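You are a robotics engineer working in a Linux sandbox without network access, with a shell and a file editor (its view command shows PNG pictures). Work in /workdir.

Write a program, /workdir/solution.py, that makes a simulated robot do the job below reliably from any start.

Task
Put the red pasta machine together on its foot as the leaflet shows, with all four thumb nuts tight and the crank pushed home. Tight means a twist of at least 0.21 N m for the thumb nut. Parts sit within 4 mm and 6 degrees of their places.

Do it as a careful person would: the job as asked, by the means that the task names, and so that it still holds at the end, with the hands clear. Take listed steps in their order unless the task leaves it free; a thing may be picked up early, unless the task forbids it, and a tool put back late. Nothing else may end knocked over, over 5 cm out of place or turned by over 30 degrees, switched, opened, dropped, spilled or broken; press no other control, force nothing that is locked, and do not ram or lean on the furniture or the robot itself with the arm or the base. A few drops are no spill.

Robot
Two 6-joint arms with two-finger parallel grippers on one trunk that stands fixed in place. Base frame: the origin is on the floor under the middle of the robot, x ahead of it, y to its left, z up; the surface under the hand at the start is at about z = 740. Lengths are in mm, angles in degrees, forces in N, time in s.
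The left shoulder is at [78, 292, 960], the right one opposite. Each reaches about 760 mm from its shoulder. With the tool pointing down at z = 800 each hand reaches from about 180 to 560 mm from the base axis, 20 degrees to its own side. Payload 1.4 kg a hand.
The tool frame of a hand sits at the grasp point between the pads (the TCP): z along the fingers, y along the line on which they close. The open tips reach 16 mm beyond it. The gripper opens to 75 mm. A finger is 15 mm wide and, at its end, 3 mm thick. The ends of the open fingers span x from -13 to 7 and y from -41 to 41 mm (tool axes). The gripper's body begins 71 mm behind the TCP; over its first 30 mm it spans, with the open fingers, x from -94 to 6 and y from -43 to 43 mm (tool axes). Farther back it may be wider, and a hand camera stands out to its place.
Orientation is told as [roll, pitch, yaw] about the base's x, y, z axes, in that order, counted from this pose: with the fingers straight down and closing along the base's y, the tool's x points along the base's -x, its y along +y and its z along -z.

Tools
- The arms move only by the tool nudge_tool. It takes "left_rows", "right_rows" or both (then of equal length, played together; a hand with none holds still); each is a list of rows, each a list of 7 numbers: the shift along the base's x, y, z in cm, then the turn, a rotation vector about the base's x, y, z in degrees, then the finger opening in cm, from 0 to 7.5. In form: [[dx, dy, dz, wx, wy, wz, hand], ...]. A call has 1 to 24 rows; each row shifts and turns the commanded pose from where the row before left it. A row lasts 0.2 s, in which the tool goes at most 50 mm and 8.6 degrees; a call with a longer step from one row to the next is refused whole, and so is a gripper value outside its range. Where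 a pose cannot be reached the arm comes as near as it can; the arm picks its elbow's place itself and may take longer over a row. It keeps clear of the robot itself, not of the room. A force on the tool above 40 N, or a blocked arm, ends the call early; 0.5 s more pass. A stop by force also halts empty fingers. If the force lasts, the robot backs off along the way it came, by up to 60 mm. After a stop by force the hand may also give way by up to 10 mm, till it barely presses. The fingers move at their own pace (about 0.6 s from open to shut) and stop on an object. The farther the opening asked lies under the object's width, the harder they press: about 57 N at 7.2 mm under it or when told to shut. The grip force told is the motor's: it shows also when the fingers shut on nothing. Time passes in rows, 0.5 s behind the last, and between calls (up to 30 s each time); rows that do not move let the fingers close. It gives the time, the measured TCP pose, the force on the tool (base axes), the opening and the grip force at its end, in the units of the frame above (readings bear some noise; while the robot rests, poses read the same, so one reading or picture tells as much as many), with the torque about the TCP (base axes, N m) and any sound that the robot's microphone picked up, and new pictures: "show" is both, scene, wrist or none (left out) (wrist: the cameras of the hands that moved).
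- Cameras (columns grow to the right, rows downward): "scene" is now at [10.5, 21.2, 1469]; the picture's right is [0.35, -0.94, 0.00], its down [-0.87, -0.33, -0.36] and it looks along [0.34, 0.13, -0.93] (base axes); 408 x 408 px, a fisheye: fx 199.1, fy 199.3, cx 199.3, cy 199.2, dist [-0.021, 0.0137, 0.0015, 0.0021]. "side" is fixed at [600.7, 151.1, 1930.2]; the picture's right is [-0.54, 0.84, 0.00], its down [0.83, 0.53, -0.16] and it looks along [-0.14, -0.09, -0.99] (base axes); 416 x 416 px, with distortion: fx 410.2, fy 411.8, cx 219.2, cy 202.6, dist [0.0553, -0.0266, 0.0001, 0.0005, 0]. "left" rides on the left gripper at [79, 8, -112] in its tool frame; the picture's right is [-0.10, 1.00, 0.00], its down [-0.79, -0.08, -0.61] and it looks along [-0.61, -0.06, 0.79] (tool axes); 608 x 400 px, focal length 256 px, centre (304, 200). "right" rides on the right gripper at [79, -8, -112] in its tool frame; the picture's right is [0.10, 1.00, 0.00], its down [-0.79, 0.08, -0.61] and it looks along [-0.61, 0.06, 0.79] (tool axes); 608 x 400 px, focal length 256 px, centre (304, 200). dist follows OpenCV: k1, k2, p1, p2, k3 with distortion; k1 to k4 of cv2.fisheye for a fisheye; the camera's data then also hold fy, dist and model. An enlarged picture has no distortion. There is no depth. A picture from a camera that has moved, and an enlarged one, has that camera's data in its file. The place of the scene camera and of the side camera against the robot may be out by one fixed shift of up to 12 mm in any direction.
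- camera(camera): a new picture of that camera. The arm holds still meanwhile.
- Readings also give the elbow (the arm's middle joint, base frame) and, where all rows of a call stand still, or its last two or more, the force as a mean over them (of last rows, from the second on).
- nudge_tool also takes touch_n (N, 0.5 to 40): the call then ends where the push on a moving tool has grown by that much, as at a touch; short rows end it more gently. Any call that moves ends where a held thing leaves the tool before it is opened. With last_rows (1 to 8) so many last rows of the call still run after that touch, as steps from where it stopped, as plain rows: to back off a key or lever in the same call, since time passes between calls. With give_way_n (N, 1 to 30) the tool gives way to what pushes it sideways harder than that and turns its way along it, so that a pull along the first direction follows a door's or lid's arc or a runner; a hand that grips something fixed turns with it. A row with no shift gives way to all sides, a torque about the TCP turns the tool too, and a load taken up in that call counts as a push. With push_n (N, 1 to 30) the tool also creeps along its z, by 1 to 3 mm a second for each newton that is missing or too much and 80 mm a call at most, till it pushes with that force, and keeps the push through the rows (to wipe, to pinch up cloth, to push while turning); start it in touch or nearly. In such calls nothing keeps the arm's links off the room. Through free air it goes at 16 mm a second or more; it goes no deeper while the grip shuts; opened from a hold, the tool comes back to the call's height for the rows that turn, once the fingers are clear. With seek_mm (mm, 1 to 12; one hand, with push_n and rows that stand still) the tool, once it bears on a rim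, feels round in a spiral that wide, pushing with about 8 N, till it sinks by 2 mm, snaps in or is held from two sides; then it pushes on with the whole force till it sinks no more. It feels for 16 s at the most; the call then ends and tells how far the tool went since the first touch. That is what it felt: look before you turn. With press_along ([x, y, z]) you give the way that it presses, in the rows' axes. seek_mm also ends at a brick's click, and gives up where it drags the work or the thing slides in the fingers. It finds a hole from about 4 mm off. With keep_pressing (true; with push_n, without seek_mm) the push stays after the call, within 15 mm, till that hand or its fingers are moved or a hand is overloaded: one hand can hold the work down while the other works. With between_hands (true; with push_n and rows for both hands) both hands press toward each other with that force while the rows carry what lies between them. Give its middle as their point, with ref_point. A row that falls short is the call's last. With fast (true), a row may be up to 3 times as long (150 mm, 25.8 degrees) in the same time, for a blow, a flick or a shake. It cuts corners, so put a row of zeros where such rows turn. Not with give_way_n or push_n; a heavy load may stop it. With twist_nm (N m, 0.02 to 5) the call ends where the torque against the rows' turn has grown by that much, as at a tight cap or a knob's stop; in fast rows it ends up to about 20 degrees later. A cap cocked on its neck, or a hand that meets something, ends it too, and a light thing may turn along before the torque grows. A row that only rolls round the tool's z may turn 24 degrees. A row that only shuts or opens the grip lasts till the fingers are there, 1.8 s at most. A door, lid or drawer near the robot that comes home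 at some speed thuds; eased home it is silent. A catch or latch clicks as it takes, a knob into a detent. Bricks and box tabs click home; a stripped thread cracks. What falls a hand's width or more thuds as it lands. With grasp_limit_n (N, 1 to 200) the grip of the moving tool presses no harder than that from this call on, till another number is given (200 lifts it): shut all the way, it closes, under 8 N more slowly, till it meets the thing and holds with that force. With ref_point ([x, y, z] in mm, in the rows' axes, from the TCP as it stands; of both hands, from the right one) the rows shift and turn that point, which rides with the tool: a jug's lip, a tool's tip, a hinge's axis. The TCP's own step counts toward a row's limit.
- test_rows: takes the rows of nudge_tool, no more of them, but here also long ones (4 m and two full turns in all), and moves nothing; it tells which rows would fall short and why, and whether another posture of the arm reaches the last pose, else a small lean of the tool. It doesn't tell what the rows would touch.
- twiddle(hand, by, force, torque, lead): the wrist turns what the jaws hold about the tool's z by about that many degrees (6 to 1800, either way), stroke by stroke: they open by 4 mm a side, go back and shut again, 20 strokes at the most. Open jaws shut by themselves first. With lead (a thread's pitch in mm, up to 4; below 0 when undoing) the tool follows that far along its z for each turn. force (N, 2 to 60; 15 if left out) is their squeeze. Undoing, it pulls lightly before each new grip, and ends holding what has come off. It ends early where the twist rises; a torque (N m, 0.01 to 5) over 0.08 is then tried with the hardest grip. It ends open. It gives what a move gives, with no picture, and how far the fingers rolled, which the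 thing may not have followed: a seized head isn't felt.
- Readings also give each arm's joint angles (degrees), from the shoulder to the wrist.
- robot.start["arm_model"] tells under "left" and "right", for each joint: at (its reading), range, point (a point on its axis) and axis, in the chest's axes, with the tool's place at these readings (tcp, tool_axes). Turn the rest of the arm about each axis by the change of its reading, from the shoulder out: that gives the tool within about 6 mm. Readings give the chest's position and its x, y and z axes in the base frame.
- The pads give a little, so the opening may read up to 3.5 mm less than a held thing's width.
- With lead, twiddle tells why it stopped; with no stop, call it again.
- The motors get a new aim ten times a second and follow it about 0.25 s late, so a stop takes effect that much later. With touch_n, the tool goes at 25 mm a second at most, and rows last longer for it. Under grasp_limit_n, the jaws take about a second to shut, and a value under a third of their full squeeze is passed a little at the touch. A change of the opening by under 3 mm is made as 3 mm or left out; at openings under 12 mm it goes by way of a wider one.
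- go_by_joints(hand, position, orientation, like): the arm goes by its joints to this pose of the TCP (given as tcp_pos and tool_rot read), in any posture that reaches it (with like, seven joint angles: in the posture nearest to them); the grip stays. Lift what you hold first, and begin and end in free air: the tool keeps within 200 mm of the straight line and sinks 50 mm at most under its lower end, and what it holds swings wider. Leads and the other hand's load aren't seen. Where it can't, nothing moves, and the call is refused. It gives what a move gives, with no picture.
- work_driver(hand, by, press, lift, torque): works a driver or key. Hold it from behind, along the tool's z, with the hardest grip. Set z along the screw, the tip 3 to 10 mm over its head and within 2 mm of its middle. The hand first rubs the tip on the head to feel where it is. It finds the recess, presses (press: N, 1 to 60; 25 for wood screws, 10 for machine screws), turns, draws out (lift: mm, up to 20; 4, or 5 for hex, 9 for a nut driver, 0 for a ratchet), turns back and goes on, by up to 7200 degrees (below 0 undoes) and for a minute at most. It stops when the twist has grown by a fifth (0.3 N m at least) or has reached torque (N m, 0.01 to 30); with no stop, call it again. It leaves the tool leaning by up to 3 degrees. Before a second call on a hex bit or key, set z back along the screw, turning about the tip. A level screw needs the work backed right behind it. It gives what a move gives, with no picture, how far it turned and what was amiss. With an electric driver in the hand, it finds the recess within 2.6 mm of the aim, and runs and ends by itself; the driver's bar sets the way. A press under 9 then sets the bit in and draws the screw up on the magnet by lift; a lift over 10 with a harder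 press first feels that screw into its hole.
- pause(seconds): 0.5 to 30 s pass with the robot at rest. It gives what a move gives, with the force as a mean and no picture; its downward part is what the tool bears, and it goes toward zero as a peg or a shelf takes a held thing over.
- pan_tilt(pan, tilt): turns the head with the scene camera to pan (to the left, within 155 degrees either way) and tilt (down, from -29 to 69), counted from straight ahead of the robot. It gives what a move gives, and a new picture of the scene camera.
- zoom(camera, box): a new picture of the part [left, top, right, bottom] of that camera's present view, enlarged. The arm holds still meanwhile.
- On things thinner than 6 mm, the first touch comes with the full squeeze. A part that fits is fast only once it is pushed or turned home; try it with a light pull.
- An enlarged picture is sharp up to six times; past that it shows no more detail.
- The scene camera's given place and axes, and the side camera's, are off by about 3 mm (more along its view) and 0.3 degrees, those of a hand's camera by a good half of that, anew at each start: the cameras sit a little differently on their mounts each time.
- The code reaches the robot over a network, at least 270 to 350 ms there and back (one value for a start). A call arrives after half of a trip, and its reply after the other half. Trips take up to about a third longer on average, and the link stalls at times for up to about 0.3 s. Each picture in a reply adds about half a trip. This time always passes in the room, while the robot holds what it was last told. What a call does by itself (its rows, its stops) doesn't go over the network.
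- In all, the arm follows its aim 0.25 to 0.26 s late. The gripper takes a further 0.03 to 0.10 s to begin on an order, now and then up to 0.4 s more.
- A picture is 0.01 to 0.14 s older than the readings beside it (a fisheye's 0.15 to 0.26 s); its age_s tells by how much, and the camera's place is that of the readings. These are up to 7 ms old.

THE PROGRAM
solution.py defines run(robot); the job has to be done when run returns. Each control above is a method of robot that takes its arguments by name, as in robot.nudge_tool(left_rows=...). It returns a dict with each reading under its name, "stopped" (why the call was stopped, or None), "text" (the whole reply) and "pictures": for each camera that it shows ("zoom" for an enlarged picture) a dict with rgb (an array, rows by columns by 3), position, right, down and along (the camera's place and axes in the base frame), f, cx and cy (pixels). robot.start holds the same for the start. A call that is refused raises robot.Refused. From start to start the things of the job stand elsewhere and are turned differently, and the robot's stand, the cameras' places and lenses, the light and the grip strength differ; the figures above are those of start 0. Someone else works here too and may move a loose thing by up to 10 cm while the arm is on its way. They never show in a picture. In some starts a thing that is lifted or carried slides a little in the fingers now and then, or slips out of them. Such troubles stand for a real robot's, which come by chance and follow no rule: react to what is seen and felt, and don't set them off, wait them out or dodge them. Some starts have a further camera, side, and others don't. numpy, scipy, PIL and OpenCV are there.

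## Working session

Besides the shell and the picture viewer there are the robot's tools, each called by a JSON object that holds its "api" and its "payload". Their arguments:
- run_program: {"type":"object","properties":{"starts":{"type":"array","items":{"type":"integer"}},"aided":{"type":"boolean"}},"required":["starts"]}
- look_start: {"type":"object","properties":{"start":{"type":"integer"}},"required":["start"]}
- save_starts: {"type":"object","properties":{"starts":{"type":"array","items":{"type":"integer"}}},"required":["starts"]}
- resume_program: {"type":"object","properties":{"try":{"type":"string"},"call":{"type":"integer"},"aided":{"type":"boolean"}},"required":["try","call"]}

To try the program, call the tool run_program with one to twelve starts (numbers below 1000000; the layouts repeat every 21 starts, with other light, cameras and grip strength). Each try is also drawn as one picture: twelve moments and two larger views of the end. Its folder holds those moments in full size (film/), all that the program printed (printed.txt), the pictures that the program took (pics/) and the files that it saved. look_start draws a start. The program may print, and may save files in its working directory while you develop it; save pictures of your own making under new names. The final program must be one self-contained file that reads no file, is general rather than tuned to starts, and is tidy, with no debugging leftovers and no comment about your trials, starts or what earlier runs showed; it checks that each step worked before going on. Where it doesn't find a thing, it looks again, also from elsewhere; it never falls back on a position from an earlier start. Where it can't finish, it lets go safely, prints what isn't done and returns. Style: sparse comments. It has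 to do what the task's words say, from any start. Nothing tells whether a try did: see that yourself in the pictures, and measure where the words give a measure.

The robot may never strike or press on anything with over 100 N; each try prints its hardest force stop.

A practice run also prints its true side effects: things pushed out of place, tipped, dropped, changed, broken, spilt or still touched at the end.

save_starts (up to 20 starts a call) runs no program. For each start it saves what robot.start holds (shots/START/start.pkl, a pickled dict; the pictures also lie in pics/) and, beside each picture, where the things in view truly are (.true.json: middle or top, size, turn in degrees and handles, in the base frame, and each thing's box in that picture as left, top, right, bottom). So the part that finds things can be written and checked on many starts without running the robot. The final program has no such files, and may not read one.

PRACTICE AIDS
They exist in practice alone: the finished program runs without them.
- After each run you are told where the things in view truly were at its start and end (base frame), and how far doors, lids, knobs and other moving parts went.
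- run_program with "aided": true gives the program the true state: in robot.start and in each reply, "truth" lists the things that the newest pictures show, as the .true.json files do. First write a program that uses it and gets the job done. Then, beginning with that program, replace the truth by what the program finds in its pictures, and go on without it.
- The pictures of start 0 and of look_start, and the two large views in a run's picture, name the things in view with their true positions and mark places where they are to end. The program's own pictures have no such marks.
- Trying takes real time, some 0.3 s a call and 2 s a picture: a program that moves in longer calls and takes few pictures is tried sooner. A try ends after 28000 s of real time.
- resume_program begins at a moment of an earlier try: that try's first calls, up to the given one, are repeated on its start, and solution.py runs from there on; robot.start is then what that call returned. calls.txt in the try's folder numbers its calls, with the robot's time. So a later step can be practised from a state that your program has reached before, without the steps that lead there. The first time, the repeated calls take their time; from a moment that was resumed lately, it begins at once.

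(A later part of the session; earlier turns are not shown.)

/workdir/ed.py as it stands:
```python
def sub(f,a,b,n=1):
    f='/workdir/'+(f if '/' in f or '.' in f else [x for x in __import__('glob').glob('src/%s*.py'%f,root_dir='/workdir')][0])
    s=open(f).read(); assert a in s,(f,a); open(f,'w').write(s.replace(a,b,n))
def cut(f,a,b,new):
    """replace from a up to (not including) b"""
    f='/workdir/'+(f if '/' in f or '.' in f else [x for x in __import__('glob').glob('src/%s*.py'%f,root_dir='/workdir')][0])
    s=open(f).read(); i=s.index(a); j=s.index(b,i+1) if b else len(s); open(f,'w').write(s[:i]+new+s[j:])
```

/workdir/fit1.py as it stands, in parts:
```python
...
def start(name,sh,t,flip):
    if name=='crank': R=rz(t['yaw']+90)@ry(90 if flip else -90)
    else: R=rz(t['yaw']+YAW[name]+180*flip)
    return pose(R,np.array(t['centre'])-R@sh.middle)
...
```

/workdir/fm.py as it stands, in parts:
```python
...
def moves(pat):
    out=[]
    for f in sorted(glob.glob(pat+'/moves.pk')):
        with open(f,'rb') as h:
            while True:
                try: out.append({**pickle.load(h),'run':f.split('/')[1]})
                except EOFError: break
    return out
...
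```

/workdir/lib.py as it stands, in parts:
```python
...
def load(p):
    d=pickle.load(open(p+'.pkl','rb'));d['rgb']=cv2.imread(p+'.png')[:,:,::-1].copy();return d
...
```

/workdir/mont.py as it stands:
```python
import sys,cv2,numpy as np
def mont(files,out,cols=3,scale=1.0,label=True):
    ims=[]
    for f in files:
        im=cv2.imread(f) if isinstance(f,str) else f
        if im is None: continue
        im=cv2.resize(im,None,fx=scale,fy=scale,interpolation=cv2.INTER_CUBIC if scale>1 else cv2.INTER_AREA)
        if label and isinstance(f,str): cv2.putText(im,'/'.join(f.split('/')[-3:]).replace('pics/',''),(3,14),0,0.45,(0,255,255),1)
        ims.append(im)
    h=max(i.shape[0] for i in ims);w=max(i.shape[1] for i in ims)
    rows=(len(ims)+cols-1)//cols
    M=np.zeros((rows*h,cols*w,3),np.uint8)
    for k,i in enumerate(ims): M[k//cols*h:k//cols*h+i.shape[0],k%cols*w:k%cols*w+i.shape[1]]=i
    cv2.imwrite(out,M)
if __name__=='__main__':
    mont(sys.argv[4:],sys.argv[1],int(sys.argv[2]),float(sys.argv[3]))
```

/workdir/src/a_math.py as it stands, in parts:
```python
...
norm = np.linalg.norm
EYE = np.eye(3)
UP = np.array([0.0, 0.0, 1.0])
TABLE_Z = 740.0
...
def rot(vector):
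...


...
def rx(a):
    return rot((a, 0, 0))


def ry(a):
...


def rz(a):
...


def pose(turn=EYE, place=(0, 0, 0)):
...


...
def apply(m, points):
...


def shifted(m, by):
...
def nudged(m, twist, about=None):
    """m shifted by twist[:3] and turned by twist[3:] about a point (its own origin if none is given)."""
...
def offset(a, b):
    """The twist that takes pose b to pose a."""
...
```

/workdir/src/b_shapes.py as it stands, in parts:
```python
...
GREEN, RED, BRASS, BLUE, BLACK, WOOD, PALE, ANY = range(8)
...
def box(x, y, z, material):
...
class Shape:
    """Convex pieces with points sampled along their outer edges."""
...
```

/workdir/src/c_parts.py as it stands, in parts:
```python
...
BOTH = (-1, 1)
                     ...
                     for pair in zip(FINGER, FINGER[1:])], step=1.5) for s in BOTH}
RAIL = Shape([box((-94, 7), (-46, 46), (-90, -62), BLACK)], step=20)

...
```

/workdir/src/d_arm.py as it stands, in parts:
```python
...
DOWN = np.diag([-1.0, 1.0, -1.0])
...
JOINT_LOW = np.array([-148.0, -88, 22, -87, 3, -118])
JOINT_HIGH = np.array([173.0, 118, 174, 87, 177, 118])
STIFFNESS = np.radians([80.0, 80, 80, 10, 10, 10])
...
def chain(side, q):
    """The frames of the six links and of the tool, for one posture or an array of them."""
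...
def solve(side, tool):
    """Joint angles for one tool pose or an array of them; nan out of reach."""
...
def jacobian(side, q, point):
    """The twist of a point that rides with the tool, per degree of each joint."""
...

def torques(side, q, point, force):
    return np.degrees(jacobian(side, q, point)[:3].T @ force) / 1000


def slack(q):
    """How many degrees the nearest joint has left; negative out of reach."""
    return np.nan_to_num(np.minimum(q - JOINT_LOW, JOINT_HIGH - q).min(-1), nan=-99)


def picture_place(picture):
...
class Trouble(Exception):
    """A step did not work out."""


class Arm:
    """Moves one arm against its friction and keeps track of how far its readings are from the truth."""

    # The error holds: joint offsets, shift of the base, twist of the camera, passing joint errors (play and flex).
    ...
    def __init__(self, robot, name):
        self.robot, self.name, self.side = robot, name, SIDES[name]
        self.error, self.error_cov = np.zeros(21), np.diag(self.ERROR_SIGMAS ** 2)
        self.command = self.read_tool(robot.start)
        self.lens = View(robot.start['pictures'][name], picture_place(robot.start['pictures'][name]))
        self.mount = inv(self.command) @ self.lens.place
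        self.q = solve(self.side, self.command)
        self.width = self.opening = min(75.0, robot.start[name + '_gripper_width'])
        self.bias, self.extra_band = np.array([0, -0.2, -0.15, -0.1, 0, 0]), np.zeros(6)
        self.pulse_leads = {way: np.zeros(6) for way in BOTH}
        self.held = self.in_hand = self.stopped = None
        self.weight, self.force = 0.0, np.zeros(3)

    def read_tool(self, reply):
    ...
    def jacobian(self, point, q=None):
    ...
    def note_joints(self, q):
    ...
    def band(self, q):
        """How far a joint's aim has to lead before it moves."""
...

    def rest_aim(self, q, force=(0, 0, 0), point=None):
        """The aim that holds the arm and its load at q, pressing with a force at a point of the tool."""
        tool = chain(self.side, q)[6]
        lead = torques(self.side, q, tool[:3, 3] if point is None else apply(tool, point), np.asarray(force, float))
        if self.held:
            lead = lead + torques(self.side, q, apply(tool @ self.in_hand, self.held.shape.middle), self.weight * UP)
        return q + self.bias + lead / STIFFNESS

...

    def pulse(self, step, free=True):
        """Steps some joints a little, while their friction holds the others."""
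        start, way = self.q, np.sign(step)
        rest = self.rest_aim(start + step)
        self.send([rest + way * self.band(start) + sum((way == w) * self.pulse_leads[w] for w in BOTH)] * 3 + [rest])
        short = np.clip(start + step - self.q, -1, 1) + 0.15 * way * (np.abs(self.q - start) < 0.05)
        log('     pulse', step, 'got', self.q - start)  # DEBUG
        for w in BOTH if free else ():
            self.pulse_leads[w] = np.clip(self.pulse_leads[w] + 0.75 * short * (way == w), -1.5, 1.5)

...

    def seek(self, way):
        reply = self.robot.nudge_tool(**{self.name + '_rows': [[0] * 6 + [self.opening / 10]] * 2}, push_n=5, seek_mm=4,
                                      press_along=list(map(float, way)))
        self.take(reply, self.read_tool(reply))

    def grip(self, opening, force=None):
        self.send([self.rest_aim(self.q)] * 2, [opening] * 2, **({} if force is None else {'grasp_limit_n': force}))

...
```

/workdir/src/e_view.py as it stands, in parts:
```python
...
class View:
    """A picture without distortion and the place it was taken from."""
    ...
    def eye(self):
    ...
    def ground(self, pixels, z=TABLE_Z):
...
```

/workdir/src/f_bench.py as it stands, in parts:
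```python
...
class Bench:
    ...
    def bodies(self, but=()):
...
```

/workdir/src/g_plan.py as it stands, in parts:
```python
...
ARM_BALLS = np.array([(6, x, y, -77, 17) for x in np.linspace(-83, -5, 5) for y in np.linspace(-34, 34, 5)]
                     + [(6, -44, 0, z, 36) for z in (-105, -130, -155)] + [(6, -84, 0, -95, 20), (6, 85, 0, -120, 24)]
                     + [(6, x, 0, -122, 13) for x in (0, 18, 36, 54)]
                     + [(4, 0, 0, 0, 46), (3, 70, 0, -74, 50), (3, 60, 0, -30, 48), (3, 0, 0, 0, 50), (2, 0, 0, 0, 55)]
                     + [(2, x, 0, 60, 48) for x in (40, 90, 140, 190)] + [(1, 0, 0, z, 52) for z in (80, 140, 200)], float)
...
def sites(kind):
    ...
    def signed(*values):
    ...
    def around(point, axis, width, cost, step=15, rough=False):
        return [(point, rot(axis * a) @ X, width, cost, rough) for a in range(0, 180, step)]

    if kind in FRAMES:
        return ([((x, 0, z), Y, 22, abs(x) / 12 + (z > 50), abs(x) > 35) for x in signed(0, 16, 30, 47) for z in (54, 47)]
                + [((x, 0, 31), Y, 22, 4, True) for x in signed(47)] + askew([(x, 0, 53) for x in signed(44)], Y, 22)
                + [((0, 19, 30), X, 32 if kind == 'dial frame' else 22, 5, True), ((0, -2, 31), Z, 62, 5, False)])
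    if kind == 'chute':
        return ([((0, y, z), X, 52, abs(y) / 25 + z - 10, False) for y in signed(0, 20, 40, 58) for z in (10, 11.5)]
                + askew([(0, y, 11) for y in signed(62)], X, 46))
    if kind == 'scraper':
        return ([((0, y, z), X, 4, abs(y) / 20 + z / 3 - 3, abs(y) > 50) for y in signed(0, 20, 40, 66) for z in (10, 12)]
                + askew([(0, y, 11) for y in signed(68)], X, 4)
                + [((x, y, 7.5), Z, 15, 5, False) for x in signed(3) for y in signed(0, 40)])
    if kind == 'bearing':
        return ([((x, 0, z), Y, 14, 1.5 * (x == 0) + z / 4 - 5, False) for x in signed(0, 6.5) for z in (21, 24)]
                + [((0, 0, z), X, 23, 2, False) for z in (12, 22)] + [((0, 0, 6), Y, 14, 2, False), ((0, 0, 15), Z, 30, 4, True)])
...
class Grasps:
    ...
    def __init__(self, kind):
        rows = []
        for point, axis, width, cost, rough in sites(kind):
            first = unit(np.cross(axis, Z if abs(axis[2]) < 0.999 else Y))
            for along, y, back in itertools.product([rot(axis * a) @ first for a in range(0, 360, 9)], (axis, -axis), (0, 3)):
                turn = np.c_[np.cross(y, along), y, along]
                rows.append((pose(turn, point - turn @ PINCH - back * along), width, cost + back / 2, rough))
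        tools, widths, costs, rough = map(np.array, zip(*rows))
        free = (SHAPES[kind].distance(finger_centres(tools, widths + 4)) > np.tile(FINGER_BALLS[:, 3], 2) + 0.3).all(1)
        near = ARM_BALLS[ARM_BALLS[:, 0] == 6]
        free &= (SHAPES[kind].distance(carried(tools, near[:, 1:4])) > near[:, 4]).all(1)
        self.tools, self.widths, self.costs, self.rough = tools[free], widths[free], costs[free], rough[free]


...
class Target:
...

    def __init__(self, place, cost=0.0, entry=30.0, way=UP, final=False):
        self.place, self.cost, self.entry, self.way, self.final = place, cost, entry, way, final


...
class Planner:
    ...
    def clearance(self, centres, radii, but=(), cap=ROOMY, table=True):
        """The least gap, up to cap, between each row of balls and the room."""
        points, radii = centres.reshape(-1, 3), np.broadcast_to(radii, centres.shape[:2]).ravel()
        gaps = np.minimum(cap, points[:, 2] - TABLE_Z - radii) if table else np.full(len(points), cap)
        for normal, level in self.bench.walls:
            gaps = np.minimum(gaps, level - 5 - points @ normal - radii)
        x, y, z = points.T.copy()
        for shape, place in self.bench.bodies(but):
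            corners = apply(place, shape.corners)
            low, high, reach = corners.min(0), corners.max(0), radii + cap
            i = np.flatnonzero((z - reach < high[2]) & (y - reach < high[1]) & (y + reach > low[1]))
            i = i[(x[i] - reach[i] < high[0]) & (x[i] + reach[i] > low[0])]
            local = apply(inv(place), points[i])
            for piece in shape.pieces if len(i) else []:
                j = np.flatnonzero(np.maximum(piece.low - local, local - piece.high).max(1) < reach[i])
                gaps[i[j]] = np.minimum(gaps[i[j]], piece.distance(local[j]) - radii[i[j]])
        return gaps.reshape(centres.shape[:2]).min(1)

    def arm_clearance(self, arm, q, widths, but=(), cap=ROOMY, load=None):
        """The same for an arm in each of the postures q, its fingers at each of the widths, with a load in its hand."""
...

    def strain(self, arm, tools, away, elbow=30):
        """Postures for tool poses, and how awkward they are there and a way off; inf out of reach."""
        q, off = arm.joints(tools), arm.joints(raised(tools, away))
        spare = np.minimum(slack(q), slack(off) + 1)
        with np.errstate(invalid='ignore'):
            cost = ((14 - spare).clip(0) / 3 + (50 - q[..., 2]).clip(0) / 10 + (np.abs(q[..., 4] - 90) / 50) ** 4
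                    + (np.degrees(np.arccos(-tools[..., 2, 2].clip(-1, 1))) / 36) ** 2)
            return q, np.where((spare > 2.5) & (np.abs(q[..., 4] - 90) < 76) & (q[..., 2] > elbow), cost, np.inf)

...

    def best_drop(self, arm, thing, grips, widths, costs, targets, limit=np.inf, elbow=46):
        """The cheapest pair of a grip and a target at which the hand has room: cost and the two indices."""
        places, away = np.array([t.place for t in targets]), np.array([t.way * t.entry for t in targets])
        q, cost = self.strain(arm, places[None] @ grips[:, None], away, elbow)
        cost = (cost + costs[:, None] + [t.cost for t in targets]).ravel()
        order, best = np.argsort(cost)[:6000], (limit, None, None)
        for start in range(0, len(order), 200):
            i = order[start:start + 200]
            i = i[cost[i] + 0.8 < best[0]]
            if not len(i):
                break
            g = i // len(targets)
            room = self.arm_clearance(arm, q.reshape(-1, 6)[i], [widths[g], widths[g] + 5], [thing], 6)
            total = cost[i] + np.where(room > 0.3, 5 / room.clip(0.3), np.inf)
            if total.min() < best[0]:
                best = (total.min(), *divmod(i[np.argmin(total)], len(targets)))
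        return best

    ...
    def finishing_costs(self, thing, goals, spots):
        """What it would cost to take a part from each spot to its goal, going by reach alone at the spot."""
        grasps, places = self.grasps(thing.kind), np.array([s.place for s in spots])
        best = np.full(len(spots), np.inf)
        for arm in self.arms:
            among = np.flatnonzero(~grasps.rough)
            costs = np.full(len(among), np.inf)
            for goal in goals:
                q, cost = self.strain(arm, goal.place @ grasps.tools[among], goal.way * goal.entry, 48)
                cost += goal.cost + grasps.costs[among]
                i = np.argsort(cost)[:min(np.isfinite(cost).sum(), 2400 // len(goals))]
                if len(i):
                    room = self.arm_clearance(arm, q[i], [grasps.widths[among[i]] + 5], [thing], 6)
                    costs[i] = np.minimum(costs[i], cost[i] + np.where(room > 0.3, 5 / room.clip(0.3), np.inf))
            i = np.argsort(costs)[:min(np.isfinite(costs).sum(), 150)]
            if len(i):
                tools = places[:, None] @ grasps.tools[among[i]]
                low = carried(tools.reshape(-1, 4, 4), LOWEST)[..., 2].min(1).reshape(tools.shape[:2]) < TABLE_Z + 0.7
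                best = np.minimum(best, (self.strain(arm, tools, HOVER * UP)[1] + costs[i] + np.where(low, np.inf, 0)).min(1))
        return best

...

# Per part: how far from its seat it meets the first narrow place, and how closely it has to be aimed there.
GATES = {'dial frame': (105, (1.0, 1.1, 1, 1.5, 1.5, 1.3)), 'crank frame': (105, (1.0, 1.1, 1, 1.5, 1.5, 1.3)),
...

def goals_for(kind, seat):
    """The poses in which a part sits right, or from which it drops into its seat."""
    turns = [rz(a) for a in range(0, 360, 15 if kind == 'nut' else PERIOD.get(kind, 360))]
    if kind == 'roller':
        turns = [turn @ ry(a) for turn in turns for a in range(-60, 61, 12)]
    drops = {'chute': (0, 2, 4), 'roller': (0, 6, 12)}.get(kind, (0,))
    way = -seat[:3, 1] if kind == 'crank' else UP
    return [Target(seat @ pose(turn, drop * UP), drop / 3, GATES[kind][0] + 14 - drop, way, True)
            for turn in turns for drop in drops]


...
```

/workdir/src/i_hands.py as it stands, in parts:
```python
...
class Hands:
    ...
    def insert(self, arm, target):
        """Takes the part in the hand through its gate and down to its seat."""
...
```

View /workdir/v/a.png

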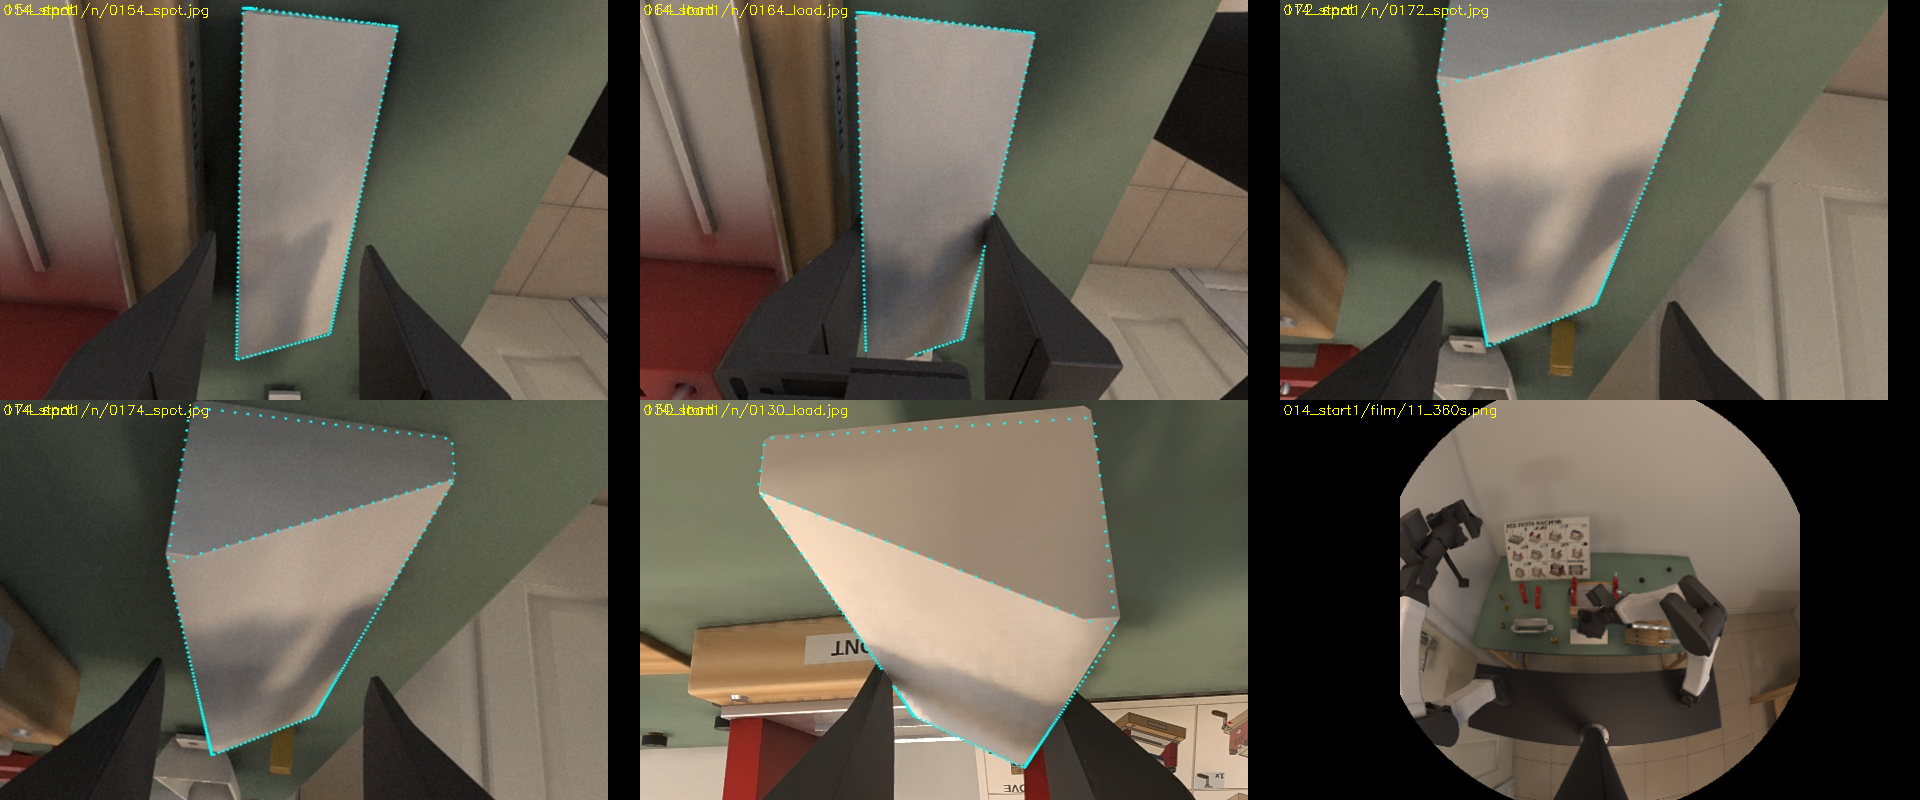

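```bash
cd /workdir && export OMP_NUM_THREADS=1 OPENBLAS_NUM_THREADS=1 && cat > t.py <<'E'
from lib import *
d=pickle.load(open('shots/0/start.pkl','rb'));p=d['pictures']['side']
v=View(p,picture_place(p))
for z in (860,900,940):
    print(z,[v.ground(np.array(px,float),z).round() for px in ((125,28),(340,138),(215,0),(385,85),(293,45))])
im=cv2.resize(p['rgb'][:200,:,::-1],None,fx=3,fy=3,interpolation=cv2.INTER_CUBIC);cv2.imwrite('v/a.png',(255*(im/255.)**.6).astype(np.uint8))
import pickle
f=open('runs/014_start13/moves.pk','rb');ms=[]
while True:
    try: ms.append(pickle.load(f))
    except EOFError: break
for m in ms:
    if m['n'] in (72,74,75):
        L=chain(m['side'],m['q']);print(m['n'],m['q'],[l[:3,3].round() for l in L[2:]])
        for k,x,y,z,r in ARM_BALLS:
            c=apply(L[int(k)],(x,y,z))
            if c[0]-r<150 and k>2: print('   ',k,x,y,z,r,c.round())
E
python t.py
```

```text
860 [array([ 175., -439.,  860.]), array([126., 237., 860.]), array([ -37., -272.,  860.]), array([-74., 266., 860.]), array([-39., -11., 860.])]
900 [array([ 191., -417.,  900.]), array([144., 234., 900.]), array([ -14., -256.,  900.]), array([-49., 262., 900.]), array([-15.,  -5., 900.])]
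940 [array([ 207., -395.,  940.]), array([162., 231., 940.]), array([  10., -240.,  940.]), array([-24., 257., 940.]), array([  9.,   1., 940.])]
72 [ 66.69  22.59 114.97  22.96 122.5   63.75] [array([ 108., -189., 1204.]), array([ 191.,    4., 1063.]), array([201.,  27., 994.]), array([201.,  27., 994.]), array([266.,  37., 835.])]
    6.0 85.0 0.0 -120.0 24.0 [126.  37. 879.]
    6.0 54.0 0.0 -122.0 13.0 [150.  35. 900.]
    3.0 0.0 0.0 0.0 50.0 [ 191.    4. 1063.]
74 [ 66.79  22.61 115.02  22.68 122.66  63.78] [array([ 108., -188., 1204.]), array([ 190.,    4., 1063.]), array([200.,  27., 993.]), array([200.,  27., 993.]), array([266.,  38., 835.])]
    6.0 85.0 0.0 -120.0 24.0 [126.  38. 879.]
    6.0 54.0 0.0 -122.0 13.0 [149.  36. 899.]
    3.0 0.0 0.0 0.0 50.0 [ 190.    4. 1063.]
75 [ 67.08  22.36 115.86  24.93 122.99  64.97] [array([ 107., -189., 1204.]), array([ 188.,    2., 1061.]), array([196.,  22., 991.]), array([196.,  22., 991.]), array([260.,  27., 831.])]
    6.0 85.0 0.0 -120.0 24.0 [120.  30. 877.]
    6.0 36.0 0.0 -122.0 13.0 [158.  27. 907.]
    6.0 54.0 0.0 -122.0 13.0 [144.  28. 897.]
    3.0 0.0 0.0 0.0 50.0 [ 188.    2. 1061.]
```

View /workdir/v/a.png

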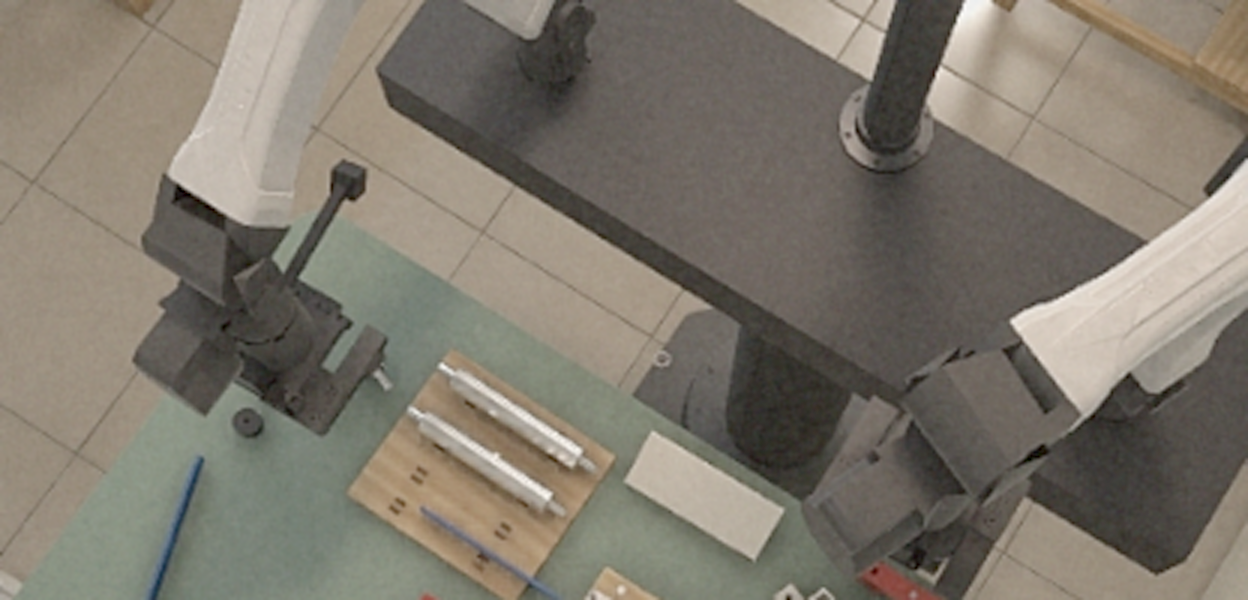

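```bash
cd /workdir && cp -r src src_014 && cat > e.py <<'E'
from ed import *
# ---- arm
cut('d','def torques(','def slack(','''def torques(side, q, point, wrench):
    return np.degrees(jacobian(side, q, point)[:3].T @ wrench[:3]) / 1000 + jacobian(side, q, point)[3:].T @ wrench[3:]


''')
sub('d',"self.held = self.in_hand = self.stopped = None","self.held = self.in_hand = None")
sub('d',"self.weight, self.force = 0.0, np.zeros(3)","self.weight, self.force, self.parked = 0.0, np.zeros(3), False")
cut('d','    def rest_aim(','    def pulse(','''    def rest_aim(self, q, wrench=None, point=(0, 0, 0)):
        """The aim that holds the arm and its load at q, exerting a wrench (N, N m) at a point of the tool."""
        tool = chain(self.side, q)[6]
        lead = 0 if wrench is None else torques(self.side, q, apply(tool, point), wrench)
        if self.held:
            middle = apply(tool @ self.in_hand, self.held.shape.middle)
            lead = lead + torques(self.side, q, middle, np.r_[self.weight * UP, 0, 0, 0])
        return q + self.bias + lead / STIFFNESS

    def send(self, aims, openings=None, **options):
        """Plays joint aims, one a row, cut into rows that the robot takes."""
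        rows, ends, last, pace = [], [], self.command, 3 if options.get('fast') else 1
        for i, aim in enumerate(aims):
            self.opening = float(np.clip(self.opening if openings is None else openings[i], 0, 75))
            step = offset(chain(self.side, np.clip(aim, JOINT_LOW, JOINT_HIGH))[6], last)
            count = int(max(norm(step[:3]) / 49, norm(step[3:]) / 8.4) / pace) + 1
            for _ in range(count):
                last = nudged(last, step / count)
                rows.append([*map(float, step / count / (10, 10, 10, 1, 1, 1)), self.opening / 10])
                ends.append(last)
        self.parked = False
        for i in range(0, len(rows), 24):
            reply = self.robot.nudge_tool(**{self.name + '_rows': rows[i:i + 24]}, **options)
            self.take(reply, ends[i:i + 24][-1])
            if reply['stopped']:
                raise (Slipped if 'left the tool' in reply['stopped'] else Trouble)(reply['stopped'])
            if 'out of reach' in reply['text']:
                self.reset_command()
                raise Trouble('out of reach')

    def take(self, reply, command):
        tool = self.read_tool(reply)
        self.command = tool if reply['stopped'] else command
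        self.width, self.force = reply[self.name + '_gripper_width'], np.array(reply[self.name + '_contact_force'])
        self.torque = np.array(reply[self.name + '_wrist_torque'])  # DEBUG
        q = solve(self.side, tool)
        self.note_joints(q if np.isfinite(q).all() else np.delete(reply[self.name + '_joint angles'], 2))

    def reset_command(self):
        """Rows are relative, so after one has fallen short the command is set anew by an absolute move."""
        q = np.clip(self.q, JOINT_LOW + 1, JOINT_HIGH - 1)
        self.command = chain(self.side, q)[6]
        angles = Rotation.from_matrix(self.command[:3, :3] @ DOWN).as_euler('xyz', degrees=True)
        try:
            self.take(self.robot.go_by_joints(hand=self.name, position=self.command[:3, 3].tolist(), orientation=angles.tolist(),
                                              like=np.insert(q, 2, 0).tolist()), self.command)
        except self.robot.Refused:
            pass

    def leads(self, path, least):
        """For each waypoint, the way that each joint is being driven: -1, 0 or 1."""
        reached, way, ways = self.q.copy(), np.zeros(6), []
        for i, q in enumerate(path):
            ahead = path[min(i + 2, len(path) - 1)] - reached
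            turning = (np.abs(ahead) > least) & (np.sign(ahead) == np.sign(q - reached))
            way = np.where(turning, np.sign(ahead), way)
            reached = np.where((q - reached) * way > 0, q, reached)
            ways.append(way)
        return np.array(ways)

    def follow(self, path, opening=None, free=True):
        """Runs through joint waypoints, one a row. In free air it learns from where the joints come to rest."""
        start, ways = self.q, self.leads(path, self.LEAST_STEP)
        aims = [self.rest_aim(q) + way * self.band(q) for q, way in zip(path, ways)]
        aims += aims[-1:] * 2 + [self.rest_aim(path[-1])]
        self.send(aims, None if opening is None else [opening] * len(aims))
        if free:
            short = np.clip(path[-1] - self.q, -1.2, 1.2)
            driven = (ways[-1] != 0) & ((np.abs(self.q - start) > 0.25) | (short * ways[-1] > 0.3))
            self.bias = np.clip(self.bias + 0.25 * short * driven, -1.2, 1.2)
            self.extra_band = np.clip(self.extra_band + 0.1 * short * ways[-1] * driven, -0.5, 1.2)

    def pressing(self, path, wrenches, point):
        """The aims for joint waypoints in contact. Small moves are left to the shoulder and to the wrenches."""
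        shoulder = np.arange(6) == 1
        ways = self.leads(path, np.where(shoulder, 0.15, 0.8))
        ways *= shoulder | (np.abs(np.diff([self.q, *path], axis=0)) > 0.03)
        return [self.rest_aim(q, w, point) + way * self.band(q) for q, w, way in zip(path, wrenches, ways)]

    def press(self, path, wrenches, point):
        aims = self.pressing(path, wrenches, point)
        self.send(aims + aims[-1:] + [self.rest_aim(path[-1])])

''')
sub('d','''    """A step did not work out."""
''','''    """A step did not work out."""


class Slipped(Trouble):
    """A part has left the hand."""
''')
cut('d','    def seek(','    def grip(','')
# ---- planner
sub('g',"""        return ([((0, y, z), X, 52, abs(y) / 25 + z - 10, False) for y in signed(0, 20, 40, 58) for z in (10, 11.5)]""",
"""        return ([((0, y, z), X, 52, abs(y) / 12 + z - 9, abs(y) > 45) for y in signed(0, 20, 40, 58) for z in (8, 9.5, 11)]""")
sub('g',"""            for along, y, back in itertools.product([rot(axis * a) @ first for a in range(0, 360, 9)], (axis, -axis), (0, 3)):""",
"""            backs = (0,) if kind == 'chute' else (0, 3)
            for along, y, back in itertools.product([rot(axis * a) @ first for a in range(0, 360, 9)], (axis, -axis), backs):""")
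sub('g',"""        gaps = np.minimum(cap, points[:, 2] - TABLE_Z - radii) if table else np.full(len(points), cap)
""","""        above = points[:, 2] - TABLE_Z - radii
        gaps = np.minimum(cap, above + np.minimum(3, 3 * above + 2)) if table else np.full(len(points), float(cap))
""")
sub('g',"for shape, place in self.bench.bodies(but):\n            corners","for shape, place in self.bench.bodies(but) + [(TRUNK, np.eye(4))]:\n            corners")
sub('c',"RAIL = Shape(","TRUNK = Shape([box((-110, 112), (-460, 460), (820, 900), BLACK), box((-50, 50), (-50, 50), (900, 1550), BLACK)], step=200)\nRAIL = Shape(")
sub('g',"    def best_drop(self, arm, thing, grips, widths, costs, targets, limit=np.inf, elbow=46):","    def best_drop(self, arm, thing, grips, widths, costs, targets, limit=np.inf, leeway=0.0):")
sub('g',"q, cost = self.strain(arm, places[None] @ grips[:, None], away, elbow)","q, cost = self.strain(arm, places[None] @ grips[:, None], away, 46 - 8 * leeway, 4.5 - 1.5 * leeway)")
sub('g',"room = self.arm_clearance(arm, q.reshape(-1, 6)[i], [widths[g], widths[g] + 5], [thing], 6)","room = self.arm_clearance(arm, q.reshape(-1, 6)[i], [widths[g], widths[g] + 5], [thing], 6) + leeway")
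sub('g',"def strain(self, arm, tools, away, elbow=30):","def strain(self, arm, tools, away, elbow=30, least=2.5):")
sub('g',"(spare > 2.5) &","(spare > least) &")
sub('g',"goal.way * goal.entry, 48)","goal.way * goal.entry, 48, 5)")
cut('g','# Per part: how far from its seat it meets','def goals_for','''# Per part: how far from its seat it meets narrow places, and how closely it has to be aimed at the first.
GATES = {'dial frame': ((105,), (1.2, 1.2, 1, 2, 2, 1.5)), 'crank frame': ((105,), (1.2, 1.2, 1, 2, 2, 1.5)),
         'chute': ((62, 4), (2, 1.0, 1, 2.5, 3, 1.2)), 'scraper': ((28, 16), (1.2, 1.2, 1, 0.8, 4, 0.45)),
         'bearing': ((12,), (1.0, 1.0, 1, 2.5, 2.5, 1.5)), 'roller': ((18,), (1.3, 1.0, 1, 1.5, 8, 0.8)),
         'yoke': ((43,), (1.2, 1.2, 1, 2, 2, 1.5)), 'nut': ((11,), (1.0, 1.0, 1, 3, 3, 20)),
         'hopper': ((9,), (1.3, 1.3, 1, 1.5, 3, 0.9)), 'crank': ((21.4,), (1.2, 1, 1.2, 2, 10, 2))}


def lead_ins(kind):
    """Ways into a close fit, told at its gate: the pose to land in, then stages of pose, sideways wrench and rows.

    Held askew, the part dips a corner in, and is pushed along till the walls line it up."""
    def dipped(turn, corner, at):
        return pose(turn, at - turn @ corner)

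    ways = []
    for a, b in itertools.product(BOTH, BOTH):
        if kind == 'bearing':
            first = dipped(ry(4.5 * a) @ rx(-6.5 * b), (11.5 * a, 7 * b, 0), (9.9 * a, 5.4 * b, -1.3))
            push = np.array([2.4 * a, 2.4 * b, 0, 0, 0, 0])
            ways.append((first, [(shifted(first, (2 * a, 2 * b, -2.5)), push, 9), (pose(EYE, -5 * UP), push / 2, 5)]))
        if kind == 'scraper':
            first = dipped(rz(-0.75 * a * b) @ rx(-1.2 * b) @ ry(12 * a), (2 * a, 78 * b, 0), (0.2 * a, 78 * b, -0.5))
            level, push = dipped(ry(12 * a), (2 * a, 0, 0), (2.5 * a, 0, -3)), np.array([3.0 * a, 0, 0, 0, 0, 0])
            ways.append((first, [(shifted(first, (2 * a, 0, -2.5)), push, 7), (level, push + (0, 0, 0, 0, 0, 0.3 * a * b), 7),
                                 (pose(EYE, -5 * UP), push / 3, 4)]))
    return ways


''')
sub('g',"drops = {'chute': (0, 2, 4),","drops = {'chute': (0, 2, 4, 6),")
sub('g',"GATES[kind][0] + 14 - drop","GATES[kind][0][0] + 14 - drop")
sub('g',"""    def __init__(self, place, cost=0.0, entry=30.0, way=UP, final=False):
        self.place, self.cost, self.entry, self.way, self.final = place, cost, entry, way, final""","""    def __init__(self, place, cost=0.0, entry=30.0, way=UP, seat=None):
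        self.place, self.cost, self.entry, self.way = place, cost, entry, way
        self.seat, self.final = seat, seat is not None""")
sub('g',"14 - drop, way, True)","14 - drop, way, seat @ pose(turn))")
E
python e.py; grep -n "rz(-0.75" src/g_plan.py
```

```text
357:            first = dipped(rz(-0.75 * a * b) @ rx(-1.2 * b) @ ry(12 * a), (2 * a, 78 * b, 0), (0.2 * a, 78 * b, -0.5))
```

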